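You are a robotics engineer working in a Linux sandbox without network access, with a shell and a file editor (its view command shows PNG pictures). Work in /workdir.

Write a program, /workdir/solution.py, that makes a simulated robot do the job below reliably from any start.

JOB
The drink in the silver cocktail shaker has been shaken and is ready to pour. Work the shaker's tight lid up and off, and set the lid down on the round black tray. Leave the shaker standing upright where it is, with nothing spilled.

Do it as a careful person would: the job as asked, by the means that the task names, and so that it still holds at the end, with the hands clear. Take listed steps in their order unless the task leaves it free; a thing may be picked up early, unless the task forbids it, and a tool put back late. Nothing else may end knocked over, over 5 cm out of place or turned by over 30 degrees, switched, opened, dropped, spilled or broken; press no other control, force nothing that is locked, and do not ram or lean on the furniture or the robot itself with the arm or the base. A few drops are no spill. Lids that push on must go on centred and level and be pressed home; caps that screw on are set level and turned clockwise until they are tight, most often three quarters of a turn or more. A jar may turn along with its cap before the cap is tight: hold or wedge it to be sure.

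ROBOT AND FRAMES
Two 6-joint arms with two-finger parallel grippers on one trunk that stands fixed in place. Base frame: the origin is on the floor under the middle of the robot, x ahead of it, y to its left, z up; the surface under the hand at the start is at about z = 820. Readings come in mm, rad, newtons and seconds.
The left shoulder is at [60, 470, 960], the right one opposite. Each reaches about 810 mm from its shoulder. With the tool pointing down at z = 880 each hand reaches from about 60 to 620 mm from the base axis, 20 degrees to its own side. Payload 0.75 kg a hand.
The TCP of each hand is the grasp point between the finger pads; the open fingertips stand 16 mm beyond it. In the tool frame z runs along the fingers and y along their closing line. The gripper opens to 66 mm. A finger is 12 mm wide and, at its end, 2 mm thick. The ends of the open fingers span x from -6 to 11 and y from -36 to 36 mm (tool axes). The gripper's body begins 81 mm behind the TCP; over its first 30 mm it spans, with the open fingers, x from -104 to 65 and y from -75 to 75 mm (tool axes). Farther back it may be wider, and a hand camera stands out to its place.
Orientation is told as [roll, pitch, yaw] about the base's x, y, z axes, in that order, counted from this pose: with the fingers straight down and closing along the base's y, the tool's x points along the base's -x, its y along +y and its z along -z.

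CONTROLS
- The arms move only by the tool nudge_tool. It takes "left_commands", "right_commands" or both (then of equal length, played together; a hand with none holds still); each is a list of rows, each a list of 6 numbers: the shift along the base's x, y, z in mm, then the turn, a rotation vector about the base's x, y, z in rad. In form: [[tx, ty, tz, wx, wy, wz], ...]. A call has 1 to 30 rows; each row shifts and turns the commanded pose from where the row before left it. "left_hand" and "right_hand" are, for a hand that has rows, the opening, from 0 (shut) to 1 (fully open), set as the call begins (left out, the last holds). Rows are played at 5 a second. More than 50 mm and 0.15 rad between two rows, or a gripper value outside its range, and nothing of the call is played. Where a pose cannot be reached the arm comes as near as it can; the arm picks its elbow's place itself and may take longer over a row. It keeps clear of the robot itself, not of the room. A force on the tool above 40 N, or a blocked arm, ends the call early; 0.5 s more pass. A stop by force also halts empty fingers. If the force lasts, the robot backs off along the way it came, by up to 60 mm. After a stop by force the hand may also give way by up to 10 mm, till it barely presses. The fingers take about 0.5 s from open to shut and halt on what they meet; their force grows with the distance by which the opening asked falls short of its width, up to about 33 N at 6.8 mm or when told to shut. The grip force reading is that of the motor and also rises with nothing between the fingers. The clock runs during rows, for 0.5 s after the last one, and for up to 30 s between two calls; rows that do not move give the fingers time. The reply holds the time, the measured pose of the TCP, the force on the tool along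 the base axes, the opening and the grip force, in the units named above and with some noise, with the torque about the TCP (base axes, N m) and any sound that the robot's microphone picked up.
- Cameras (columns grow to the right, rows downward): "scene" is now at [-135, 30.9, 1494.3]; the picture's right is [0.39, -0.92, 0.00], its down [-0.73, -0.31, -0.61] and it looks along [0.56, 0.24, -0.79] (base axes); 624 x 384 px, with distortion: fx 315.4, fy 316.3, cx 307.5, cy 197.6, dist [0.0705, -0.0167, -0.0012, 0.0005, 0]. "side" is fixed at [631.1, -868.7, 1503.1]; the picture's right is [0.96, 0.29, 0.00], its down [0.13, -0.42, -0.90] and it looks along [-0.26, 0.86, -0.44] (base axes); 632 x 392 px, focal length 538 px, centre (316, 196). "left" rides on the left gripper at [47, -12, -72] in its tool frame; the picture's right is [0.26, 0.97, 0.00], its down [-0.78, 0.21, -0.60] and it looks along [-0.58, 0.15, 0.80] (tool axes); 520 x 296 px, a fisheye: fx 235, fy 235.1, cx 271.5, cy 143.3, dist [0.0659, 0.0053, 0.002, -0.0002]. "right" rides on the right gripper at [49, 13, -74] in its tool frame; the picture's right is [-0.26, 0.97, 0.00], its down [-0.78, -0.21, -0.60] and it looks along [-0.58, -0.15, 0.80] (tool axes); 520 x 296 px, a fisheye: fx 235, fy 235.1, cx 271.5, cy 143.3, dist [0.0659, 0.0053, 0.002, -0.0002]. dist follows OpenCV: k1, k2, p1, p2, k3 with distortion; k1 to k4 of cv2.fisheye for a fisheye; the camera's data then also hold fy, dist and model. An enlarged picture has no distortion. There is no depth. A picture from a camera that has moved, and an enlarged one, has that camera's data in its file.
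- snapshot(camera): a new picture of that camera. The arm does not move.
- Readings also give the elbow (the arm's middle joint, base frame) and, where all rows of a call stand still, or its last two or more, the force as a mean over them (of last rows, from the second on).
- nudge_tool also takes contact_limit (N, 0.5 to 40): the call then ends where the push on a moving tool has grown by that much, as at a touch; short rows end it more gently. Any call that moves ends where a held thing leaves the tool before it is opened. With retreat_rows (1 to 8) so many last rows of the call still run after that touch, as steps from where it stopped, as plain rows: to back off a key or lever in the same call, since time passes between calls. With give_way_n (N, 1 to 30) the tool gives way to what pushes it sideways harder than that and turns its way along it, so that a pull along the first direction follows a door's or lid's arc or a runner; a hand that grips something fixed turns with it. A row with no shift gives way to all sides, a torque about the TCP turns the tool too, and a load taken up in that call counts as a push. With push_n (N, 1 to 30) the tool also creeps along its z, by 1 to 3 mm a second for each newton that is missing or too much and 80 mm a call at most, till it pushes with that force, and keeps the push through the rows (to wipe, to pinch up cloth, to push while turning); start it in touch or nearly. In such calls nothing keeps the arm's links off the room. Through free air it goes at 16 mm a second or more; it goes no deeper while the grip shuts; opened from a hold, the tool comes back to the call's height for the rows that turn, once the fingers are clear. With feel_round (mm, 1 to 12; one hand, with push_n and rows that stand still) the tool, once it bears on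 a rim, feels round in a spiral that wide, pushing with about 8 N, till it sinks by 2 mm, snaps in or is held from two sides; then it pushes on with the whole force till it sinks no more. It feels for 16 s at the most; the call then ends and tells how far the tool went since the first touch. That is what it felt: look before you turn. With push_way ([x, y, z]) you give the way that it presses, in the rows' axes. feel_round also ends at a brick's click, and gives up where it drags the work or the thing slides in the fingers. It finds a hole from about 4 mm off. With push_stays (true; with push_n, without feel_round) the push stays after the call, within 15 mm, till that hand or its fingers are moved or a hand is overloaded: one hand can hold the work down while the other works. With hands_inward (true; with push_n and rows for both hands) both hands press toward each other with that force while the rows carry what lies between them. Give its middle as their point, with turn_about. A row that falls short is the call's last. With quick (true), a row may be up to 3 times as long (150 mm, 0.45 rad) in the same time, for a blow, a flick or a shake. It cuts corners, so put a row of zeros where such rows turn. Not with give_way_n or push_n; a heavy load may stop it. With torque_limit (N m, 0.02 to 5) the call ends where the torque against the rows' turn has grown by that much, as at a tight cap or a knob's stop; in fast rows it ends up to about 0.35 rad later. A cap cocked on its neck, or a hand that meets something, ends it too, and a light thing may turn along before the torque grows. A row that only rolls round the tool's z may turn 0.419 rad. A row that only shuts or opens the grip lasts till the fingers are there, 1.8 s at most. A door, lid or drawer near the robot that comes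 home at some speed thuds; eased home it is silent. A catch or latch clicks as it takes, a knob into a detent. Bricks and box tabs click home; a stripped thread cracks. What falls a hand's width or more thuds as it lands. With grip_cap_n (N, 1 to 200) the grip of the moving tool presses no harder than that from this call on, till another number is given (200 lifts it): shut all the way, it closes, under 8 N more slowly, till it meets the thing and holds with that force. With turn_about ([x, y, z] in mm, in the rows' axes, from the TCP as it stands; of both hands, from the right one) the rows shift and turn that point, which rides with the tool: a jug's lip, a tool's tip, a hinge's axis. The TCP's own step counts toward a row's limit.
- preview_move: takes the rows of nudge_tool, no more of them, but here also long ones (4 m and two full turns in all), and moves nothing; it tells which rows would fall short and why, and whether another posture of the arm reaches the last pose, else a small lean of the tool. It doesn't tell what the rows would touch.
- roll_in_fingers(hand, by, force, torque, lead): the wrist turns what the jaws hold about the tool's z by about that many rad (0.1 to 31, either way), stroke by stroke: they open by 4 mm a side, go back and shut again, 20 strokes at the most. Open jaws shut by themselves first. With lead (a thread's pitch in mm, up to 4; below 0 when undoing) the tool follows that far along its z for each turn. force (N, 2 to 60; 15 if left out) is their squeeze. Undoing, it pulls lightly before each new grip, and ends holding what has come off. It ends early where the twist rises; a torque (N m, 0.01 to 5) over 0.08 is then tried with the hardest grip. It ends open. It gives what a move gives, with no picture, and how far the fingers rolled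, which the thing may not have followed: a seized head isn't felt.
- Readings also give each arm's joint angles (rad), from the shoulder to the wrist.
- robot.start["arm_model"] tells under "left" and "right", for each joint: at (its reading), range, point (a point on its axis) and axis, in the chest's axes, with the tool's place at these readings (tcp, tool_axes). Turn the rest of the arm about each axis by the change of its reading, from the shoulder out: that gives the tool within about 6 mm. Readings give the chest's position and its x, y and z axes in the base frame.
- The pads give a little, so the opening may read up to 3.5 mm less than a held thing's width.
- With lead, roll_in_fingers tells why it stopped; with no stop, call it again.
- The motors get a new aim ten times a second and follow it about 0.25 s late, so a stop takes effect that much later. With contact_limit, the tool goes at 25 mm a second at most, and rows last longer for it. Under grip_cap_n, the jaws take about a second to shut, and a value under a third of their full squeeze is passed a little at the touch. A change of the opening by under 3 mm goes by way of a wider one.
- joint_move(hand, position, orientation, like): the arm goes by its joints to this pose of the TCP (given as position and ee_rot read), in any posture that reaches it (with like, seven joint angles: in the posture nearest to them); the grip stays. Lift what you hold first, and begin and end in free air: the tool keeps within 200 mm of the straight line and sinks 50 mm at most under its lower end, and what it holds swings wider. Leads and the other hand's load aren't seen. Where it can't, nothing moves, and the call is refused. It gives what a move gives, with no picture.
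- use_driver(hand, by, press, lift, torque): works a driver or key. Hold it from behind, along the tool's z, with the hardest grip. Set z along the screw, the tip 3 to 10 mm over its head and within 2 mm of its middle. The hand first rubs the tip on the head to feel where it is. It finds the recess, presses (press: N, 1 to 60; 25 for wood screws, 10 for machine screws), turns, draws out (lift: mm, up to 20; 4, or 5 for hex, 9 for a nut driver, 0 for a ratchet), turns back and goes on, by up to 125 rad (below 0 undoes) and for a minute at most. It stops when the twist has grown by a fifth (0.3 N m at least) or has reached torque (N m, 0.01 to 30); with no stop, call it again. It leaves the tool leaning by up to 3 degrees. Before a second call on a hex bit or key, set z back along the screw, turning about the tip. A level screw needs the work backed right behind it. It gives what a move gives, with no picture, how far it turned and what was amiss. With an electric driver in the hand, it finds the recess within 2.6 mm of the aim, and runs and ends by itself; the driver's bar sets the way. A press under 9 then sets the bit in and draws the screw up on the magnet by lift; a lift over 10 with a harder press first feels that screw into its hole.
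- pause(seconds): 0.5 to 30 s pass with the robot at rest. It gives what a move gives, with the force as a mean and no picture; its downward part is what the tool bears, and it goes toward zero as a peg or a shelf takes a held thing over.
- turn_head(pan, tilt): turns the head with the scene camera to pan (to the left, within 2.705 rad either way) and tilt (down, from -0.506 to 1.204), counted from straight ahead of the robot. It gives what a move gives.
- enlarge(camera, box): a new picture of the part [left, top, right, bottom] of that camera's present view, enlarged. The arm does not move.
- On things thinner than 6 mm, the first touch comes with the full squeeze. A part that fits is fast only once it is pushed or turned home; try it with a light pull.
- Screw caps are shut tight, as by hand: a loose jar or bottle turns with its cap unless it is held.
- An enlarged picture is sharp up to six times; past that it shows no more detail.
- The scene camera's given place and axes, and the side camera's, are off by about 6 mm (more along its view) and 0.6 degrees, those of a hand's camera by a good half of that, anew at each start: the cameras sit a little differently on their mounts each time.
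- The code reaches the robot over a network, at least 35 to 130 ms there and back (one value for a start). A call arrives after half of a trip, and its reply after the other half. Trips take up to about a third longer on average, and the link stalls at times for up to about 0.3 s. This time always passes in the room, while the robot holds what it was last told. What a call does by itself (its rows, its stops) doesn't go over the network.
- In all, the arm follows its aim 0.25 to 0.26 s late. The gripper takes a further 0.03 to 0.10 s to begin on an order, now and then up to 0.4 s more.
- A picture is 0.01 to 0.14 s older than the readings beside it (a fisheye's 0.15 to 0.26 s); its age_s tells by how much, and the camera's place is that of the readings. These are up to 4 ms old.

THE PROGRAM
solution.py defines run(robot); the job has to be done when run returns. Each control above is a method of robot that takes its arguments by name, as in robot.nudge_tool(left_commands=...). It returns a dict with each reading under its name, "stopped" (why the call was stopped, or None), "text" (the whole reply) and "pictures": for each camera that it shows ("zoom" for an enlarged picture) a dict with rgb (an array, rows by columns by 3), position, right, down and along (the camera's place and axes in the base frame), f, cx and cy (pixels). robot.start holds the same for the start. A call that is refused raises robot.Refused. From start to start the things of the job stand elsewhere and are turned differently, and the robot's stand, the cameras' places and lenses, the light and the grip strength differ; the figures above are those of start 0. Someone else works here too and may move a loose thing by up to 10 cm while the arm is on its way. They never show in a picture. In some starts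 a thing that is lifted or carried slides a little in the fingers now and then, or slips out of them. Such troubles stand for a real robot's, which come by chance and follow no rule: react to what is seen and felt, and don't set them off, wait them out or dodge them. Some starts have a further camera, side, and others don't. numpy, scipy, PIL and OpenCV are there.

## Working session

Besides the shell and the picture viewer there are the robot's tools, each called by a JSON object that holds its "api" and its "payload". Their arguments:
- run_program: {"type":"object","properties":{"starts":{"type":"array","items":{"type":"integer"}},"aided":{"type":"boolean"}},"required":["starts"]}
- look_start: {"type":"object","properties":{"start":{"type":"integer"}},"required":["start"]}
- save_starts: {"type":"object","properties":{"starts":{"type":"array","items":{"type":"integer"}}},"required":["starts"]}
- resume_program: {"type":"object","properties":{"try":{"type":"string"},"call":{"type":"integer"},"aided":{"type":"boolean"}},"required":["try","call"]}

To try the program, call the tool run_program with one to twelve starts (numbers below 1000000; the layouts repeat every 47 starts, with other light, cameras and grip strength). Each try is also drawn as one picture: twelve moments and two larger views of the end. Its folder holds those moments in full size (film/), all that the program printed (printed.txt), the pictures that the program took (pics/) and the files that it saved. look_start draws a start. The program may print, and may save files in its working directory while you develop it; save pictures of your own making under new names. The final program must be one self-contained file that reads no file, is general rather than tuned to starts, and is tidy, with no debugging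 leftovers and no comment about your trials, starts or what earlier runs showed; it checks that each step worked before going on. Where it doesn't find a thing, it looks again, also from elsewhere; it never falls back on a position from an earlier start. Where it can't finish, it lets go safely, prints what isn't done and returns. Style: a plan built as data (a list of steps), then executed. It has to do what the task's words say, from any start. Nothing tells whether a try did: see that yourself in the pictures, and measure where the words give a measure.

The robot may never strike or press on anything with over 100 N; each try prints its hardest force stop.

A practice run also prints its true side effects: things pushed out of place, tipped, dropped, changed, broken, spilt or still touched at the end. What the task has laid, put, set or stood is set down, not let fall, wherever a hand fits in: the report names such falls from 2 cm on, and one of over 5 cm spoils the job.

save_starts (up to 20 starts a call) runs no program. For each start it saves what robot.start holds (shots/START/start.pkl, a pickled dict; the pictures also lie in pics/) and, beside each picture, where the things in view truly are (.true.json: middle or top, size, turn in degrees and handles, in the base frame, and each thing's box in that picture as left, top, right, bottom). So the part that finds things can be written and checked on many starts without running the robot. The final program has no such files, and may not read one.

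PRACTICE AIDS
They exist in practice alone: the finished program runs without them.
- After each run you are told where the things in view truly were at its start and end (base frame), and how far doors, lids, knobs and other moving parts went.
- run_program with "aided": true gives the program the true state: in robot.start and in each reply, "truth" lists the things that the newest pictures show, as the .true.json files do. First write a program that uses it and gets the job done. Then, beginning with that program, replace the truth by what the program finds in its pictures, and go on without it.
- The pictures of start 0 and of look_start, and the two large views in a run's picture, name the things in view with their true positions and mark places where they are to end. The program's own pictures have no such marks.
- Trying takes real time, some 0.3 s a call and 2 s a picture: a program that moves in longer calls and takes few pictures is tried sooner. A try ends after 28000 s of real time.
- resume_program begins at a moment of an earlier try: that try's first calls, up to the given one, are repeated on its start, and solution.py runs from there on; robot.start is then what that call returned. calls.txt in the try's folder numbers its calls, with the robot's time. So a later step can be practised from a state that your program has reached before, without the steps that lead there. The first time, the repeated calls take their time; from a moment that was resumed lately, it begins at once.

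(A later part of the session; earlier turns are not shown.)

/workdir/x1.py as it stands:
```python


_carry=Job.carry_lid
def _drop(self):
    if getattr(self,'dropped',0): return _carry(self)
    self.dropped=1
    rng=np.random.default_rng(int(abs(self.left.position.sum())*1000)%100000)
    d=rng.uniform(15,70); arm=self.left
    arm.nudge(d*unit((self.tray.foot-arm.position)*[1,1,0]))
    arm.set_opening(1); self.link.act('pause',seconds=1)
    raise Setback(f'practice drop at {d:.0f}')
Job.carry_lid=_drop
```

```bash
cd /workdir && ls && cat mk.sh && wc -l p_head.py p_robot.py p_job.py x1.py dbg.py && cat p_head.py
```

```text
base.py
core.py
core_v1.py
ctl.py
data.py
dbg.py
e1.py
e2.py
fits.py
kin.py
looks.py
mk.sh
p_head.py
p_job.py
p_robot.py
pics
prof.py
q.py
res.pkl
res2.pkl
runs
shots
solution.py
start0
summ.py
t1.py
t10.py
t2.py
t3.py
t4.py
t5.py
t6.py
t7.py
t8.py
t9.py
tab.py
vis.py
viz.py
x1.py
cat p_head.py p_robot.py p_job.py > core.py; cat core.py $1 dbg.py > solution.py
  261 p_head.py
  200 p_robot.py
  379 p_job.py
   12 x1.py
   70 dbg.py
  922 total
"""Take the lid off a cocktail shaker and set it down on the round tray.

The right hand holds the shaker at its foot, the only place narrow enough for
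the gripper. The left hand works the lid off by its knob and takes it to the
tray. Things are found by fitting their outlines to the edges in a picture.
Lengths are in mm, angles in rad.
"""
from collections import namedtuple

import cv2
import numpy as np
from scipy.spatial.transform import Rotation

UP = np.array([0., 0., 1.])
LEVEL = np.eye(3)
COUNTER = 820.
SEEN = .14
ROUNDS = 9

# A round thing: stretches of its wall and its sharp rings, as (height, radius),
# and the height of the part whose place matters most.
Shape = namedtuple('Shape', 'walls rings pivot')
Place = namedtuple('Place', 'foot axes score')
Pose = namedtuple('Pose', 'position axes')
Step = namedtuple('Step', 'name action')

BODY = [(4, 31.2), (80, 35.6), (155.5, 40.8)]
DOME = [(4.5, 43.1), (10, 42.7), (15, 41.3), (21, 38.6), (27, 34.5), (32.4, 28), (34.6, 22), (35.5, 16.5)]
KNOB = [(35.5, 16.8), (55, 16.8)]
LID_RINGS = [(1.8, 44.6), (57, 15.2)]
LID_SEAT = 156.
KNOB_BASE = 35.5
TRAY_FLOOR = 4.


def raised(profile, by):
    return [(height + by, radius) for height, radius in profile]


LID = Shape([DOME, KNOB], LID_RINGS, 25)
SHAKER = Shape([BODY, raised(DOME, LID_SEAT), raised(KNOB, LID_SEAT)],
               [(.8, 29.8)] + raised(LID_RINGS, LID_SEAT), 80)
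OPEN_SHAKER = Shape([BODY + [(165, 41.3)]], [(.8, 29.8), (165, 41.3)], 80)
TRAY = Shape([[(2, 165), (22, 175)]], [(24, 175)], 20)


class Setback(Exception):
    """A step did not have the result that it should."""


# ---------------------------------------------------------------- geometry

def unit(vector):
    return vector / np.linalg.norm(vector, axis=-1, keepdims=True)


def rotation(vector):
    return Rotation.from_rotvec(vector).as_matrix()


def turn_between(start, end):
    return Rotation.from_matrix(end @ start.T).as_rotvec()


def level_distance(a, b):
    return np.linalg.norm((a - b)[:2])


def is_upright(axes):
    return axes[2, 2] > .7


def rest_height(axes):
    """How high the lid's foot is over a surface on which the lid rests with these axes."""
    height, radius = np.vstack([DOME, KNOB, LID_RINGS]).T
    return max(radius * np.hypot(*axes[:2, 2]) - height * axes[2, 2]) + 1.8


def pointing(yaw, pitch):
    """Tool axes with the fingers along yaw, dipped by pitch, and closing level."""
    z = np.array([np.cos(yaw) * np.cos(pitch), np.sin(yaw) * np.cos(pitch), -np.sin(pitch)])
    y = np.array([-np.sin(yaw), np.cos(yaw), 0])
    return np.c_[np.cross(y, z), y, z]


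# ------------------------------------------------------------------ vision

def project(picture, points):
    axes = np.float32([picture['right'], picture['down'], picture['along']])
    local = (np.float32(points) - np.float32(picture['position'])) @ axes.T
    depth = np.maximum(local[..., 2], 1.)
    a, b = local[..., 0] / depth, local[..., 1] / depth
    if picture.get('model') == 'radial':
        k1, k2, p1, p2, k3 = picture['dist']
        r2 = np.minimum(a * a + b * b, 3.)
        gain = 1 + r2 * (k1 + r2 * (k2 + r2 * k3))
        a, b = (a * gain + 2 * p1 * a * b + p2 * (r2 + 2 * a * a),
                b * gain + p1 * (r2 + 2 * b * b) + 2 * p2 * a * b)
    return np.float32(np.stack([picture['cx'] - .5 + picture['f'] * a,
                                picture['cy'] - .5 + picture.get('fy', picture['f']) * b], -1))


def outline(shape, eye, gap):
    """Points, gap apart, and tangents of the edges that a shape shows to an eye (its own frame)."""
    distance, bearing = np.hypot(*eye[:2]), np.arctan2(eye[1], eye[0])
    points, tangents = [], []
    for wall in map(np.array, shape.walls):
        arc = np.r_[0, np.cumsum(np.hypot(*np.diff(wall, axis=0).T))]
        along = np.linspace(0, arc[-1], 400)
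        before, here, after = (np.array([np.interp(along + d, arc, column) for column in wall.T])
                               for d in (-3, 0, 3))
        (height, radius), (rise, flare) = here, after - before
        cosine = (radius - flare / np.maximum(rise, 1e-3) * (height - eye[2])) / distance
        grazed = abs(cosine) < 1
        if not grazed.any():
            continue
        for side in (-1, 1):
            angle = bearing + side * np.arccos(np.clip(cosine, -1, 1))
            point = np.c_[radius * np.cos(angle), radius * np.sin(angle), height][grazed]
            normal = np.c_[rise * np.cos(angle), rise * np.sin(angle), -flare][grazed]
            tangent = unit(np.cross(normal, point - eye))
            length = np.r_[0, np.cumsum(abs((np.diff(point, axis=0) * tangent[1:]).sum(1)))]
            marks = np.arange(min(gap / 2, length[-1]), length[-1] + 1e-9, gap)
            keep = np.unique(np.searchsorted(length, marks))
            points.append(point[keep])
            tangents.append(tangent[keep])
    for height, radius in shape.rings:
        angle = bearing + np.linspace(0, 2 * np.pi, int(2 * np.pi * radius / gap), endpoint=False)
        points.append(np.c_[radius * np.cos(angle), radius * np.sin(angle), height + 0 * angle])
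        tangents.append(np.c_[-np.sin(angle), np.cos(angle), 0 * angle])
    points, tangents, solid = np.vstack(points), np.vstack(tangents), np.vstack(shape.walls)
    rays = points[:, None] + unit(eye - points)[:, None] * np.geomspace(2, 220, 40)[:, None]
    inside = np.interp(rays[..., 2], solid[:, 0], solid[:, 1], left=0, right=0) - 1.5
    hidden = (np.hypot(rays[..., 0], rays[..., 1]) < inside).any(1)
    return points[~hidden], tangents[~hidden]


def edge_field(picture, sigma=1.1):
    """Thin edges, coded by their direction alone: on polished steel contrast tells little."""
    grey = cv2.GaussianBlur(np.sqrt(np.float32(picture['rgb']).mean(2) + 8) * 16, (0, 0), sigma)
    gx, gy = cv2.Sobel(grey, -1, 1, 0, scale=1 / 8), cv2.Sobel(grey, -1, 0, 1, scale=1 / 8)
    slope = np.hypot(gx, gy) + 1e-6
    v, u = np.indices(slope.shape, np.float32)
    beside = [cv2.remap(slope, u + s * gx / slope, v + s * gy / slope, cv2.INTER_LINEAR) for s in (-1, 1)]
    weight = (slope >= np.maximum(*beside)) * slope ** 2 / (slope ** 2 + 1.5 ** 2) * picture.get('mask', 1)
    weight[:3] = weight[-3:] = weight[:, :3] = weight[:, -3:] = 0
    angle = np.arctan2(gy, gx)
    return np.float32(np.dstack([weight * wave(n * angle) for n in (2, 4) for wave in (np.cos, np.sin)]))


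def soften(field, blur):
    near, far = (cv2.GaussianBlur(field, (0, 0), sigma) for sigma in (blur, 3 * blur + 2))
    return (near - .7 * far) * blur * 1.8


def agreement(picture, field, points, tangents):
    """How well each of several outlines lies along the picture's edges."""
    pixels = project(picture, points)
    dx, dy = np.moveaxis(project(picture, points + tangents) - pixels, -1, 0)
    square = dx * dx + dy * dy + 1e-9
    c, s = (dy * dy - dx * dx) / square, -2 * dx * dy / square
    found = cv2.remap(field, pixels[..., 0], pixels[..., 1], cv2.INTER_LINEAR, borderValue=0)
    return (.6 * (found[..., 0] * c + found[..., 1] * s)
            + .4 * (found[..., 2] * (c * c - s * s) + found[..., 3] * 2 * c * s)).mean(1)


def search(picture, shape, height, middle, half, axes=LEVEL, count=3):
    """The likeliest places of a shape with its foot at this height in a rectangle about middle."""
    field = soften(edge_field(picture, .8), 1.3)
    tile = np.stack(np.meshgrid(*[np.arange(-50, 50, 5)] * 2, [0]), -1).reshape(-1, 3)
    feet, scores = [], []
    for dx in np.arange(50 - half[0], half[0], 100):
        for dy in np.arange(50 - half[1], half[1], 100):
            centre = np.array([middle[0] + dx, middle[1] + dy, height])
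            points, tangents = outline(shape, (picture['position'] - centre) @ axes, 6)
            feet.append(centre + tile)
            scores.append(agreement(picture, field, points @ axes.T + feet[-1][:, None], tangents[None] @ axes.T))
    feet, scores, places = np.vstack(feet), np.concatenate(scores), []
    for _ in range(count):
        best = scores.argmax()
        places.append(Place(feet[best], axes, scores[best]))
        scores[np.linalg.norm(feet - feet[best], axis=1) < 45] = -1
    return places


# Rounds of a fit, coarse to fine: blur (px), gap (mm), new trials, trials kept.
FIT_ROUNDS = [(6, 7, 0, 300), (5, 7, 6000, 200), (3.5, 6, 5000, 100), (2.5, 5, 4000, 60), (1.8, 4, 3000, 30),
              (1.3, 3, 2000, 10), (1, 2, 800, 4), (1, 2, 800, 1), (.9, 2, 600, 1)]


def fit(picture, shape, guess, shift, lean):
    """The place of a shape, given a guess that may be off by about shift and lean."""
    rng = np.random.default_rng(0)
    field = edge_field(picture)
    pivot = UP * shape.pivot
    centre = guess.foot + guess.axes @ pivot
    sight = centre - picture['position']
    pixel = np.linalg.norm(sight) / picture['f']
    spread = np.r_[np.ones(3) * shift, lean, lean]

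    def placed(trials):
        axes = guess.axes @ rotation(np.c_[trials[:, 3:], np.zeros(len(trials))])
        return centre + trials[:, :3] - axes @ pivot, axes

    trials = np.vstack([np.zeros(5), rng.uniform(-2, 2, (12000, 5)) * spread])
    for blur, gap, new, kept in FIT_ROUNDS:
        steps = rng.normal(size=(new, 5)) * [1, 1, 1, 1 / 60, 1 / 60] * rng.uniform(.15, 1, (new, 1))
        steps[:, :3] += unit(sight) * rng.normal(size=(new, 1)) * 2
        steps = np.clip(steps * blur * pixel, -spread, spread)
        trials = np.vstack([trials, trials[rng.integers(len(trials), size=new)] + steps])
        feet, axes = placed(trials)
        points, tangents = map(np.float32, outline(shape, (picture['position'] - feet[0]) @ axes[0], gap))
        turns, soft = np.float32(axes).transpose(0, 2, 1), soften(field, blur)
        scores = np.concatenate([
            agreement(picture, soft, points @ turns[part] + np.float32(feet[part, None]), tangents @ turns[part])
            for part in np.array_split(np.arange(len(trials)), 6)])
        order = np.argsort(.002 * ((trials / spread) ** 2).sum(1) - scores)[:kept]
        trials = trials[order]
    foot, axes = feet[order[0]], axes[order[0]]
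    pixels = project(picture, points @ axes.T + foot)[None]
    mask = picture.get('mask', np.ones(field.shape[:2], np.uint8))
    in_view = cv2.remap(mask, pixels[..., 0], pixels[..., 1], cv2.INTER_NEAREST, borderValue=0).mean()
    return Place(foot, axes, float(scores[order[0]] / max(in_view, .5)))


# One finger in tool axes, y counted from its pad: edges (from, to, samples) and corners.
FINGER_EDGES = [((7.4, 0, 16), (-2.4, 0, 16), 10), ((-2.4, 0, 16), (-10.6, 0, -25), 20),
                ((7.4, 1.8, 16), (13.4, 11.2, -10), 20), ((7.4, 0, 16), (13.8, 0, -10), 8)]
FINGER_HULL = [(8.2, -.8, 16.5), (-3.2, -.8, 16.5), (8.2, 2.6, 16.5), (-15, -.8, -40),
               (21, -.8, -35), (21, 21, -35), (-15, 21, -35)]


def on_fingers(points, width):
    return [(np.array(points) + [0, width / 2, 0]) * [1, side, 1] for side in (-1, 1)]


def mount_error(picture, position, axes, width):
    """How far, in tool axes, a hand's camera sees its own fingers from where they should be."""
    points, tangents = [], []
    for start, end, samples in FINGER_EDGES:
        for a, b in on_fingers([start, end], width):
            points.append(a + (b - a) * np.linspace(.05, .95, samples)[:, None])
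            tangents.append(np.tile(unit(b - a), (samples, 1)))
    points, tangents = np.vstack(points) @ axes.T + position, np.vstack(tangents) @ axes.T
    rng, field = np.random.default_rng(0), edge_field(picture)
    trials = rng.uniform(-12, 12, (6000, 3))
    for blur, kept, step in [(5, 60, 2), (3, 20, 1.2), (2, 5, .6), (1, 1, .3), (1, 1, .1), (1, 1, 0)]:
        scores = agreement(picture, soften(field, blur), points + (trials @ axes.T)[:, None], tangents[None])
        best = trials[np.argsort(-scores)[:kept]]
        trials = np.vstack([best, best[rng.integers(kept, size=1500)] + rng.normal(size=(1500, 3)) * step])
    return best[0], float(scores.max())


def finger_mask(picture, position, axes, width):
    mask = np.ones(picture['rgb'].shape[:2], np.uint8)
    for hull in on_fingers(FINGER_HULL, width):
        pixels = project(picture, hull @ axes.T + position).clip(-5000, 5000)
        cv2.fillConvexPoly(mask, cv2.convexHull(np.int32(pixels)), 0)
    return mask
```

```bash
cd /workdir && cat p_robot.py
```

```text
# ------------------------------------------------------------------- robot

READ_AXES = np.diag([-1., 1., -1.])


class Link:
    """The robot, its latest readings, and the poses that its soft arms are told to hold."""

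    def __init__(self, robot):
        self.robot = robot
        self.readings = robot.start
        self.aims = {}

    def pose(self, hand):
        turn = Rotation.from_euler('xyz', self.readings[f'{hand}_ee_rot']).as_matrix()
        return Pose(np.array(self.readings[f'{hand}_position']), turn @ READ_AXES)

    def act(self, control, **arguments):
        try:
            self.readings = getattr(self.robot, control)(**arguments)
        except self.robot.Refused as refusal:
            raise Setback(f'a move was refused: {refusal}')
        if self.readings['stopped']:
            for hand in self.aims:
                if f'{hand}_commands' in arguments or arguments.get('hand') == hand:
                    self.aims[hand] = self.pose(hand)
            raise Setback(self.readings['stopped'])

    def snapshot(self, camera):
        return self.robot.snapshot(camera=camera)['pictures'][camera]

    def enlarge(self, camera, box):
        return self.robot.enlarge(camera=camera, box=box)['pictures']['zoom']


class Arm:
    UPPER, FORE, TOOL, CRANK = 306., 300., 200., .196
    SPARE, BEND = 20., .35
    VIEW = [123, 0, 419, 296]
    # The way in to a grip, in tool axes: along it the hand's camera keeps the target in sight.
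    WAY = np.array([-np.sin(.44), 0, np.cos(.44)])

    def __init__(self, link, name):
        self.link, self.name = link, name
        self.side = 1 if name == 'left' else -1
        self.shoulder = np.array([60., 470. * self.side, 960.])
        self.close_by = False
        self.mount, self.mount_score = np.zeros(3), 0.
        link.aims[name] = link.pose(name)

    @property
    def position(self):
        return self.link.pose(self.name).position

    @property
    def axes(self):
        return self.link.pose(self.name).axes

    @property
    def width(self):
        return self.link.readings[f'{self.name}_width']

    def bearing(self, point):
        return np.arctan2(*(point - self.shoulder)[1::-1])

    def across(self, point):
        return pointing(self.bearing(point), 0)[:, 1]

    def in_plane(self, position, axes):
        """The pose with the fingers turned into the arm's plane: the wrist then never flips."""
        across = self.across(position)
        return Pose(position, rotation(np.cross(across, axes[:, 2]) * (axes[:, 2] @ across)) @ axes)

    def posture(self, pose):
        """Rough joint angles for a pose, elbow up, and the reach that the arm has to spare."""
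        wrist = pose.position - self.TOOL * pose.axes[:, 2]
        heading, full = self.bearing(wrist), self.UPPER + self.FORE
        span = np.linalg.norm(wrist - self.shoulder)
        rise = np.arcsin((wrist - self.shoulder)[2] / span)
        fold = np.arccos(min(span / full, 1))
        down, _, ahead = pose.axes[:, 2] @ pointing(heading, fold - rise)
        roll = np.arctan2(*self.across(wrist) @ pose.axes[:, :2])
        return [-self.side * heading, np.pi / 2 - rise - fold - self.CRANK, 0., 2 * fold + self.CRANK,
                0., np.arctan2(down, ahead), -self.side * roll], full - span

    def strain(self, pose):
        """How ill a pose suits the arm: it is unsteady near full stretch and with a straight wrist."""
        joints, spare = self.posture(pose)
        return (max(self.SPARE - spare, 0) / 5 + max(self.BEND - abs(joints[5]), 0) * 10
                + max(abs(joints[6]) - 2.8, 0) * 40)

    def stand_off(self, pose, distance):
        """A pose on the way in to a grip, dipped further where the wrist would be straight."""
        for dip in np.arange(0, .6, .03):
            axes = rotation(self.across(pose.position) * dip) @ pose.axes
            station = self.in_plane(pose.position - distance * axes @ self.WAY, axes)
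            if self.posture(station)[0][5] > min(self.BEND, self.posture(pose)[0][5]):
                break
        return station

    def travel(self, pose):
        orientation = Rotation.from_matrix(pose.axes @ READ_AXES).as_euler('xyz')
        self.link.act('joint_move', hand=self.name, position=pose.position.tolist(),
                      orientation=orientation.tolist(), like=[float(angle) for angle in self.posture(pose)[0]])
        self.link.aims[self.name] = pose

    def rows(self, shift=(0, 0, 0), turn=(0, 0, 0), count=1, rest=1):
        """Rows for a move, which the aim is taken to have made."""
        rows = []
        for _ in range(count):
            old = self.link.aims[self.name]
            new = self.in_plane(old.position + np.divide(shift, count), rotation(np.divide(turn, count)) @ old.axes)
            rows.append(np.r_[new.position - old.position, turn_between(old.axes, new.axes)].tolist())
            self.link.aims[self.name] = new
        return {f'{self.name}_commands': rows + [[0.] * 6] * rest}

    def nudge(self, shift, turn=(0, 0, 0), step=25.):
        count = int(max(np.linalg.norm(shift) / step, np.linalg.norm(turn) / .1)) + 1
        self.link.act('nudge_tool', **self.rows(shift, turn, min(count, 29)))

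    def reach(self, pose, slack, step=25., tries=4):
        """Go to a pose and make up for what the soft joints fall short; slack is ahead, aside and up."""
        frame = rotation(UP * self.bearing(pose.position))
        self.nudge(pose.position - self.position, turn_between(self.axes, pose.axes), step)
        for _ in range(tries):
            miss, turn = (pose.position - self.position) @ frame, turn_between(self.axes, pose.axes)
            off, askew = abs(miss) > slack, np.linalg.norm(turn) > .03
            if not (off.any() or askew):
                return
            self.nudge(frame @ (miss * off), turn * askew, step)
        if np.linalg.norm(pose.position - self.position) > 12:
            raise Setback(f'the {self.name} hand did not get to its place')

    def set_opening(self, opening):
        self.link.act('nudge_tool', **self.rows(count=0, rest=5), **{f'{self.name}_hand': opening})

    def lower_to_rest(self, lowest):
        """Sink until the hand no longer follows, as what it holds is borne."""
        heights = [self.position[2]]
        while len(heights) < 4 or heights[-4] - heights[-1] > 6:
            if heights[-1] < lowest:
                raise Setback('the lid met nothing to rest on')
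            self.nudge(-5 * UP, step=3)
            heights.append(self.position[2])

    def ease_off(self):
        """Aim where the hand is, so that it neither pushes nor pulls."""
        self.nudge(self.position + 6 * UP - self.link.aims[self.name].position, step=6)

    def leave(self, opening=1.):
        """Let go and leave the way the hand came, first lifting the aim through the joints' friction."""
        if not self.close_by:
            return
        self.ease_off()
        self.set_opening(opening)
        start, way = self.position[2], self.axes @ self.WAY
        for _ in range(5):
            self.nudge(4 * UP)
            if self.position[2] > start + .6:
                break
        self.nudge(-25 * way + 3 * UP, step=6)
        self.nudge(-70 * way + 45 * UP)
        self.close_by = False

    def tucked(self, bearing):
        return Pose(self.shoulder + rotation(UP * bearing) @ [330, 0, 200], pointing(bearing, .8))

    def park(self):
        if np.linalg.norm(self.position - self.tucked(0).position) < 30:
            return
        if self.position[2] < 1050:
            self.travel(self.tucked(self.bearing(self.position)))
        self.travel(self.tucked(0))

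    def look(self):
        """A picture from the hand's camera, its place corrected and the fingers masked."""
        picture = self.link.enlarge(self.name, self.VIEW)
        hand = self.position, self.axes, self.width
        if self.width > 65 and self.mount_score < .3:
            mount, score = mount_error(picture, *hand)
            if score > self.mount_score:
                self.mount, self.mount_score = mount, score
        picture = dict(picture, position=picture['position'] - self.axes @ self.mount)
        return dict(picture, mask=finger_mask(picture, *hand))

    def see(self, shape, guess, shift, lean):
        """Where the hand's camera sees a thing, in the terms of this arm's readings."""
        picture = self.look()
        for doubt, needed in [((shift, lean), SEEN), ((shift + 15, lean + .03), SEEN + .03)]:
            place = fit(picture, shape, guess, *doubt)
            if place.score > needed:
                return place
        raise Setback(f'the {self.name} hand does not see what it is to grip')

    def see_again(self, shape, place):
        """A small correction from close by, where the thing fills the picture and may not be made out."""
        now = fit(self.look(), shape, place, 3, .015)
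        return now if now.score > SEEN else place
```

```bash
cd /workdir && cat p_job.py; cat x1.py; cat dbg.py
```

```text
# ------------------------------------------------------------------- grips

# A way to take the lid: the dip of the fingers, their roll (1 or -1) and the part taken,
# 0 for the knob and 1 or -1 for a side of the rim.
Grip = namedtuple('Grip', 'pitch roll part')
FOOT_PITCH = np.radians(25)
LIFT = 45.
HAND_BODY = np.array([(x, y, z) for x in (-104, -48, 8, 65) for y in (-75, -25, 25, 75) for z in (-81, -130, -180)])


def foot_pose(arm, shaker, height, back):
    """The hand's pose at a height on the shaker's axis, drawn back across it by back."""
    axis = shaker.axes[:, 2]
    point = shaker.foot + axis * height
    ahead = unit(np.cross(arm.across(point), axis))
    axes = np.c_[ahead, np.cross(axis, ahead), axis] @ pointing(0, FOOT_PITCH)
    for _ in range(3):
        fingers, across = axes[:, 2], arm.across(point)
        axes = rotation(-axis * (fingers @ across) / (np.cross(axis, fingers) @ across)) @ axes
    return Pose(point - back * ahead, axes)


def lid_pose(arm, lid, grip):
    """The hand's pose for a grip: fingertips just over the dome and past the knob's axis, or astride the rim."""
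    axis, position = lid.axes[:, 2], lid.foot
    for _ in range(3):
        z = pointing(arm.bearing(position), grip.pitch)[:, 2]
        y, rise = unit(np.cross(axis, z)), z @ axis
        if grip.part:
            position = lid.foot + grip.part * 43 * y + (8 / max(rise, .3) - 16) * z
        else:
            level = np.sqrt(1 - rise ** 2)
            position = (lid.foot + (KNOB_BASE + 2 - 16 * rise + 7.4 * level) * axis
                        - max(16 * level + 7.4 * rise - 6, -1) * unit(z - rise * axis))
    return Pose(position, np.c_[np.cross(y, z), y, z] * [grip.roll, grip.roll, 1])


def room(pose, width, shaker):
    """How far a hand, open by width, keeps from the shaker and from the counter and the low things on it."""
    fingers = [(2, side * (width / 2 + 3), z) for side in (-1, 1) for z in (16, -30)]
    points = pose.position + np.vstack([fingers, HAND_BODY]) @ pose.axes.T
    heights = points[:, 2] - COUNTER
    beside = np.maximum(np.linalg.norm((points - shaker.foot)[:, :2], axis=1) - 50, heights - 165)
    return min(beside.min(), heights[:4].min() + 5, heights[4:].min() - 15)


def is_clear(start, end, shaker):
    """Whether a hand with the lid in it passes the shaker on the straight way between two poses."""
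    turn = turn_between(start.axes, end.axes)
    way = [Pose(start.position + part * (end.position - start.position), rotation(part * turn) @ start.axes)
           for part in np.linspace(.15, 1, 8)]
    return all(room(pose, 66, shaker) > 15 and level_distance(pose.position, shaker.foot) > 130 for pose in way)


def opening_for(grip):
    return .5 if grip.part else 1.


def grip_cost(arm, lid, grip, shaker):
    pose = lid_pose(arm, lid, grip)
    dip = np.arcsin(-pose.axes[:, 2] @ lid.axes[:, 2])
    if is_upright(lid.axes):
        suits = grip.part == 0 and grip.roll == 1 and .3 < dip < 1.25
    else:
        suits = dip < -.5 if grip.part else -.1 < dip < 1.
    if not suits:
        return np.inf
    space = min(room(arm.stand_off(pose, distance), 66 * opening_for(grip), shaker) for distance in (0, 50, 100))
    return (arm.strain(pose) + arm.strain(Pose(pose.position + LIFT * UP, pose.axes)) + max(12 - space, 0) / 3
            + abs(dip - (-np.pi / 2 if grip.part else .7)) + abs(arm.posture(pose)[0][6]) / 4)


def choose_grip(arm, lid, shaker):
    grips = [Grip(pitch, roll, part) for pitch in np.radians(np.arange(15, 106, 2.5))
             for roll in (1, -1) for part in (0, 1, -1)]
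    cost, grip = min((grip_cost(arm, lid, grip, shaker), grip) for grip in grips)
    if cost > 8:
        raise Setback('the lid lies where the hand cannot take it')
    return grip


# --------------------------------------------------------------------- job

class Eyes:
    """What the head's camera finds."""
    WORKSPACE = (500, 150), (300, 600)
    HEAD_POSES = [(.25, .85), (-.15, .8), (.65, .8), (.25, 1.1)]
    LYING = [rotation([np.pi, 0, 0])] + [rotation(UP * heading) @ rotation([np.radians(125), 0, 0])
                                         for heading in np.radians(np.arange(0, 360, 30))]

    def __init__(self, link):
        self.link = link
        self.head = self.scene = None

    def look_for(self, name, finder):
        for head in self.HEAD_POSES:
            if head != self.head:
                self.link.act('turn_head', pan=head[0], tilt=head[1])
                self.head = head
            self.scene = self.link.snapshot('scene')
            place = finder()
            if place:
                return place
        raise Setback(f'the {name} was not found')

    def look_closely(self, shape, guess, shift=10, lean=.008):
        middle = guess.foot + guess.axes[:, 2] * shape.pivot
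        size = max(np.vstack(shape.walls).max(), 100) * 1.1
        half = size * self.scene['f'] / np.linalg.norm(middle - self.scene['position'])
        rows, columns = self.scene['rgb'].shape[:2]
        u, v = project(self.scene, middle)
        u, v = np.clip(u, half, columns - half), np.clip(v, half, rows - half)
        picture = self.link.enlarge('scene', [int(x) for x in (u - half, v - half, u + half, v + half)])
        return fit(picture, shape, guess, [shift, shift, 4], lean)

    def shaker(self):
        found = []
        for shape in (SHAKER, OPEN_SHAKER):
            found += [(guess, shape) for guess in search(self.scene, shape, COUNTER, *self.WORKSPACE)]
        best = Place(None, LEVEL, .14)
        for guess, shape in sorted(found, key=lambda item: -item[0].score):
            best = max(best, self.look_closely(shape, guess), key=lambda place: place.score)
            if best.score > .2:
                break
        return None if best.foot is None else best._replace(axes=LEVEL)

    def tray(self):
        place = search(self.scene, TRAY, COUNTER, *self.WORKSPACE)[0]
        return place if place.score > .22 else None

    def lid_at(self, guess):
        place = self.look_closely(LID, guess, 8, .1)
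        return place if place.score > .21 else None

    def loose_lid(self):
        for attitudes, tries in [([LEVEL], 2), (self.LYING, 8)]:
            guesses = [guess for axes in attitudes
                       for guess in search(self.scene, LID, COUNTER + rest_height(axes), *self.WORKSPACE, axes)]
            for guess in sorted(guesses, key=lambda place: -place.score)[:tries]:
                place = self.lid_at(guess)
                if place:
                    return place
        return None

    def still_there(self, shaker):
        for shape in (SHAKER, OPEN_SHAKER):
            now = self.look_closely(shape, shaker, 4)
            if now.score > .13 and level_distance(now.foot, shaker.foot) < 10:
                return True
        return False


class Job:
    HOVER = 80.

    def __init__(self, robot):
        self.link = Link(robot)
        self.eyes = Eyes(self.link)
        self.left, self.right = Arm(self.link, 'left'), Arm(self.link, 'right')
        self.shaker = self.tray = self.lid = None
        self.grip, self.in_hand, self.floor = Grip(0, 1, 0), None, None
        self.holds_shaker = self.carries_lid = False

    def take_stock(self):
        """With the free hands out of the way, see where everything is now."""
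        for arm in (self.left, self.right):
            if not arm.close_by:
                arm.park()
        if self.carries_lid:
            return
        self.lid = None
        self.tray = self.eyes.look_for('tray', self.eyes.tray)
        self.shaker = self.eyes.look_for('shaker', self.eyes.shaker)
        self.lid = self.eyes.lid_at(Place(self.shaker.foot + UP * LID_SEAT, LEVEL, 0))
        if not self.lid and not self.holds_shaker:
            self.lid = self.eyes.look_for('lid', self.eyes.loose_lid)

    def lid_on_shaker(self):
        return self.lid is not None and self.lid.foot[2] > COUNTER + 100

    def lid_on_tray(self):
        return (self.lid is not None and not self.lid_on_shaker()
                and level_distance(self.lid.foot + self.lid.axes[:, 2] * 15, self.tray.foot) < 120)

    def face_lid(self):
        arm = self.left
        self.grip = choose_grip(arm, self.lid, self.shaker)
        pose = arm.stand_off(lid_pose(arm, self.lid, self.grip), 200)
        arm.travel(arm.tucked(arm.bearing(pose.position)))
        arm.travel(pose)

    def face_shaker(self):
        self.right.travel(foot_pose(self.right, self.shaker, 180, 170))
        if not self.eyes.still_there(self.shaker):
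            raise Setback('the shaker has been moved')

    def hold_shaker(self):
        arm = self.right
        arm.close_by = True
        arm.travel(foot_pose(arm, self.shaker, 80, 140))
        self.link.act('pause', seconds=.5)
        place = arm.see(SHAKER, self.shaker, 18, .06)
        for height, back, shift, lean in [(48, 90, 5, .03), (34, 55, 2.5, .015)]:
            arm.reach(foot_pose(arm, place, height, back), slack=(8, 2, 5))
            place = arm.see(SHAKER, place, shift, lean)
        if not self.eyes.still_there(self.shaker):
            raise Setback('the shaker has been moved')
        for back in (42, 30, 18, 9):
            arm.reach(foot_pose(arm, place, 30, back), slack=(3, .8, 3), step=5, tries=3)
        arm.set_opening(0)
        if arm.width < 60:
            raise Setback('the right hand has no hold on the shaker')
        self.holds_shaker = True

    def grip_lid(self):
        arm = self.left
        arm.close_by = True
        arm.travel(arm.stand_off(lid_pose(arm, self.lid, self.grip), 140))
        arm.set_opening(opening_for(self.grip))
        lid = arm.see(LID, self.lid, 20, .06)
        if self.lid_on_shaker():
            self.grip = choose_grip(arm, lid, self.shaker._replace(foot=lid.foot - UP * LID_SEAT))
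        for distance, shift, lean in [(80, 6, .03), (45, 4, .02)]:
            arm.reach(arm.stand_off(lid_pose(arm, lid, self.grip), distance), slack=(8, 2, 5))
            lid = arm.see(LID, lid, shift, lean)
        arm.reach(arm.stand_off(lid_pose(arm, lid, self.grip), 22), slack=(4, 1, 3), step=8, tries=2)
        lid = arm.see_again(LID, lid)
        arm.reach(lid_pose(arm, lid, self.grip), slack=(2, 1, 1.5), step=5)
        arm.set_opening(0)
        self.in_hand = Place((lid.foot - arm.position) @ arm.axes, arm.axes.T @ lid.axes, 0)
        self.check_hold()

    def has_lid(self):
        """Whether the lid is between the fingers; if it has slid there, note its new place."""
        arm = self.left
        if not (arm.width < 10 if self.grip.part else 28 < arm.width < 37):
            return False
        guess = Place(arm.position + arm.axes @ self.in_hand.foot, arm.axes @ self.in_hand.axes, 0)
        lid = fit(arm.look(), LID, guess, [3, 3, 8], .04)
        if lid.score > SEEN:
            self.in_hand = Place((lid.foot - arm.position) @ arm.axes, arm.axes.T @ lid.axes, 0)
        return lid.score > SEEN or not self.grip.part

    def check_hold(self):
        if not self.has_lid():
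            raise Setback('the lid is not in the fingers')

    def work_lid_off(self):
        """Pull in small steps against the other hand, and rock the lid if it stays."""
        left, right = self.left, self.right
        start, foot_height, foot_width = left.position, right.position[2], right.width
        pull = 6 * UP - 1.2 * unit((start - left.shoulder) * [1, 1, 0])
        right.nudge(-14 * UP if self.link.aims['right'].position[2] > foot_height else -8 * UP, step=5)
        for count in range(16):
            rock = left.across(start) * .05 * np.cos(np.pi * count / 2) * (count > 5)
            try:
                self.link.act('nudge_tool', **left.rows(pull, rock, 2), **right.rows(-1.5 * UP, count=2))
            except Setback:
                right.nudge(-14 * UP, step=5)
            if left.width < 28:
                raise Setback('the lid has slipped out of the fingers')
            if right.width < foot_width - 2:
                self.holds_shaker = False
                raise Setback('the shaker slips in the fingers')
            if (left.position[2] - start[2]) - (right.position[2] - foot_height) > 10:
                break
        else:
            raise Setback('the lid does not come off')
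        self.carries_lid = True
        left.nudge(start + LIFT * UP - left.position, step=12)
        right.ease_off()
        self.check_hold()

    def lift_lid(self):
        self.carries_lid = True
        self.left.ease_off()
        self.left.nudge((LIFT + 15) * UP, step=8)
        self.check_hold()

    def pose_over_tray(self):
        """The hand's pose with the lid level, or as it lay, over the tray and as near its middle as it reaches."""
        arm = self.left
        axes, lid_axes = arm.axes, arm.axes @ self.in_hand.axes
        if is_upright(lid_axes):
            axes = rotation(np.cross(lid_axes[:, 2], UP)) @ axes
        axes = rotation(UP * (arm.bearing(self.tray.foot) - arm.bearing(arm.position))) @ axes
        foot = self.tray.foot + UP * (TRAY_FLOOR + rest_height(axes @ self.in_hand.axes) + self.HOVER)
        for short in (0, 20, 40, 60):
            position = foot - axes @ self.in_hand.foot - short * unit((foot - arm.shoulder) * [1, 1, 0])
            if arm.posture(Pose(position, axes))[1] > arm.SPARE:
                break
        return arm.in_plane(position, axes)

    def carry_lid(self):
        arm = self.left
        self.tray = self.eyes.look_for('tray', self.eyes.tray)
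        goal = self.pose_over_tray()
        if arm.position[2] > COUNTER + 200:
            arm.nudge(110 * unit((goal.position - arm.position) * [1, 1, 0]))
        elif not is_clear(Pose(arm.position, arm.axes), goal, self.shaker):
            arm.travel(Pose(arm.tucked(arm.bearing(arm.position)).position, arm.axes))
        for _ in range(3):
            arm.reach(goal, slack=20, tries=1)
            self.check_hold()
            self.tray = self.eyes.look_for('tray', self.eyes.tray)
            goal = self.pose_over_tray()
            if level_distance(goal.position, arm.position) < 30:
                self.floor = goal.position[2] - self.HOVER
                return
        raise Setback('the tray does not stay in one place')

    def set_lid_down(self):
        arm = self.left
        arm.nudge(min(self.floor + 40 - arm.position[2], -20) * UP, step=8)
        arm.lower_to_rest(self.floor - 50)
        self.carries_lid = False
        arm.leave(opening_for(self.grip))

    def release_shaker(self):
        self.holds_shaker = False
        self.right.leave()

    def stand_back(self):
        """After a setback each hand leaves, unless it has the loose lid or the shaker safely in it."""
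        self.carries_lid = self.carries_lid and self.has_lid()
        if not self.carries_lid:
            self.left.leave(opening_for(self.grip))
        if not self.holds_shaker:
            self.right.leave()

    def put_lid_anywhere(self):
        if self.carries_lid:
            self.left.nudge(-20 * UP, step=8)
            self.floor = COUNTER + 40
            self.left.lower_to_rest(self.floor - 50)
            self.carries_lid = False


def make_plan(job):
    """The steps that are left, as things now stand."""
    hold = [Step('go to the shaker', job.face_shaker), Step('hold the shaker', job.hold_shaker)]
    face, grip = [Step('go to the lid', job.face_lid)], [Step('grip the lid', job.grip_lid)]
    work_off, lift = [Step('work the lid off', job.work_lid_off)], [Step('lift the lid', job.lift_lid)]
    deliver = [Step('carry the lid to the tray', job.carry_lid), Step('set the lid down', job.set_lid_down)]
    release = [Step('let go of the shaker', job.release_shaker)]
    if job.carries_lid:
        return deliver + release
    if job.lid_on_shaker():
        return face + ([] if job.holds_shaker else hold) + grip + work_off + deliver + release
    if job.holds_shaker:
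        return release
    return [] if job.lid_on_tray() else face + grip + lift + deliver


def execute(plan):
    """Carry out the steps up to the first setback; tells whether all went well."""
    for step in plan:
        try:
            step.action()
        except Setback as setback:
            print(f'Could not {step.name}: {setback}')
            return False
    return True


def run(robot):
    job = Job(robot)
    look = [Step('stand back', job.stand_back), Step('see how things stand', job.take_stock)]
    for _ in range(ROUNDS):
        if execute(look):
            plan = make_plan(job)
            if not plan:
                print('Done: the lid rests on the tray and the shaker stands open.')
                return
            execute(plan)
    for step in [Step('put the lid down', job.put_lid_anywhere), Step('stand back', job.stand_back),
                 Step('let go of the shaker', job.release_shaker)]:
        execute([step])
    print('Not done: the lid was not seen resting on the tray.')


_carry=Job.carry_lid
def _drop(self):
    if getattr(self,'dropped',0): return _carry(self)
    self.dropped=1
    rng=np.random.default_rng(int(abs(self.left.position.sum())*1000)%100000)
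    d=rng.uniform(15,70); arm=self.left
    arm.nudge(d*unit((self.tray.foot-arm.position)*[1,1,0]))
    arm.set_opening(1); self.link.act('pause',seconds=1)
    raise Setback(f'practice drop at {d:.0f}')
Job.carry_lid=_drop


# ======== development wrapper (not part of the final program) ========
import pickle as _pk, traceback as _tb
np.set_printoptions(precision=1,suppress=True,linewidth=200)
_LOG=[]; _FITS=[]; _ST={'n':0,'truth':None,'r':None}
def lg(*a): open('log.txt','a').write(' '.join(map(str,a))+'\n')
class _Proxy:
    def __init__(s,r): s._r=r; s.start=r.start; s.Refused=r.Refused; _ST['r']=r.start
    def __getattr__(s,name):
        def f(**kw):
            _ST['n']+=1
            try: r=getattr(s._r,name)(**kw)
            except s._r.Refused as e: lg(f"[{_ST['n']}] {name} REFUSED {e}"); raise
            _LOG.append((name,kw,{k:v for k,v in r.items() if k!='pictures'}))
            o=f"[{_ST['n']}] {name} t={r.get('time_s')}"+(f" STOP={r['stopped']}" if r.get('stopped') else '')+(f" HEARD {r['heard']}" if r.get('heard') else '')
            if 'left_position' in r:
                _ST['r']=r
                for h in ('left','right'):
                    if h+'_commands' in kw or kw.get('hand')==h:
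                        c=np.sum(kw[h+'_commands'],0)[:3] if h+'_commands' in kw else np.array(kw['position'])
                        o+=f"\n    {h[0]} c{c} p{np.array(r[h+'_position'])} F{np.array(r[h+'_force'])} w{r[h+'_width']} g{r[h+'_grasp_force']} q{np.degrees(r[h+'_joint angles'])[4:].round()}"
            else: o+=' '+kw.get('camera','')
            t=' '.join(f"{t['name'][-6:]}{t['centre']} y{t['yaw']} t{t['tilt']}" for t in r.get('truth',[]) or [] if 'shaker' in t['name'])
            if t and t!=_ST['truth']: o+='\n    T '+t; _ST['truth']=t
            for l in r['text'].split('\n'):
                if not l.startswith(('left_','right_','time_s','chest','head','left joints','right joints','taken','heard')) and 'of its own' not in l: o+='\n    # '+l
            lg(o); return r
        return f
def show(c,shape,pl,txt=''):
    im=np.ascontiguousarray(c['rgb'][...,::-1]).copy()
    P,T=outline(shape,(c['position']-pl.foot)@pl.axes,4)
    for p in project(c,P@pl.axes.T+pl.foot):
        if abs(p).max()<5000: cv2.circle(im,tuple((p*16).astype(int)),14,(0,255,0),-1,cv2.LINE_AA,4)
    cv2.putText(im,txt,(5,18),0,.55,(0,255,255),2)
    return im
_fit=fit
def fit(picture,shape,guess,shift,lean):
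    pl=_fit(picture,shape,guess,shift,lean); g=lambda p:p.foot+p.axes[:,2]*shape.pivot
    lg('>> fit',round(pl.score,3),g(pl),'d',g(pl)-g(guess),'tilt',np.degrees(pl.axes[:2,2]))
    _FITS.append(dict(n=_ST['n'],pic=picture,shape=tuple(shape),guess=tuple(guess),shift=shift,lean=lean,place=tuple(pl),r=_ST['r'] and {k:v for k,v in _ST['r'].items() if k!='pictures'}))
    cv2.imwrite(f"fit{_ST['n']:03d}_{len(_FITS):02d}.jpg",show(picture,shape,pl,f"{_ST['n']} {pl.score:.2f}"))
    return pl
_search=search
def search(picture,shape,*a,**k):
    r=_search(picture,shape,*a,**k); lg('>> search',shape.pivot,(100*r[0].axes[:,2]).round(),[(p.foot[:2].astype(int).tolist(),round(float(p.score),2)) for p in r]); return r
_look=Arm.look
_LOOKS=[]
def _l(s):
    c=_look(s); _LOOKS.append(dict(n=_ST['n'],hand=s.name,pic=c,p=s.position,R=s.axes,w=s.width,mount=s.mount)); lg('>> look',s.name,s.mount,round(s.mount_score,2)); return c
Arm.look=_l
def _wrap(name):
    f=getattr(Job,name)
    def g(s,*a,**k):
        lg('=====',name)
        try: return f(s,*a,**k)
        except Setback as e: lg('===== SETBACK in',name,e); raise
    g.__name__=name; setattr(Job,name,g)
for _n in 'take_stock face_lid face_shaker hold_shaker grip_lid work_lid_off lift_lid carry_lid set_lid_down release_shaker stand_back put_lid_anywhere'.split():
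    if hasattr(Job,_n): _wrap(_n)
_cg=choose_grip
def choose_grip(arm,lid,sh):
    g=_cg(arm,lid,sh); lg('>> grip',np.degrees(g.pitch).round(1),g.roll,g.part,'cost',round(grip_cost(arm,lid,g,sh),2),'lid',lid.foot,(100*lid.axes[:,2]).round()); return g
_print=print
def print(*a): lg('PRINT',*a); _print(' '.join(map(str,a))[:70])
_run=run
def run(robot):
    try: _run(_Proxy(robot))
    except Exception: lg(_tb.format_exc()); raise
    finally: _pk.dump(dict(log=_LOG,fits=_FITS,looks=_LOOKS),open('log.pkl','wb'))
```

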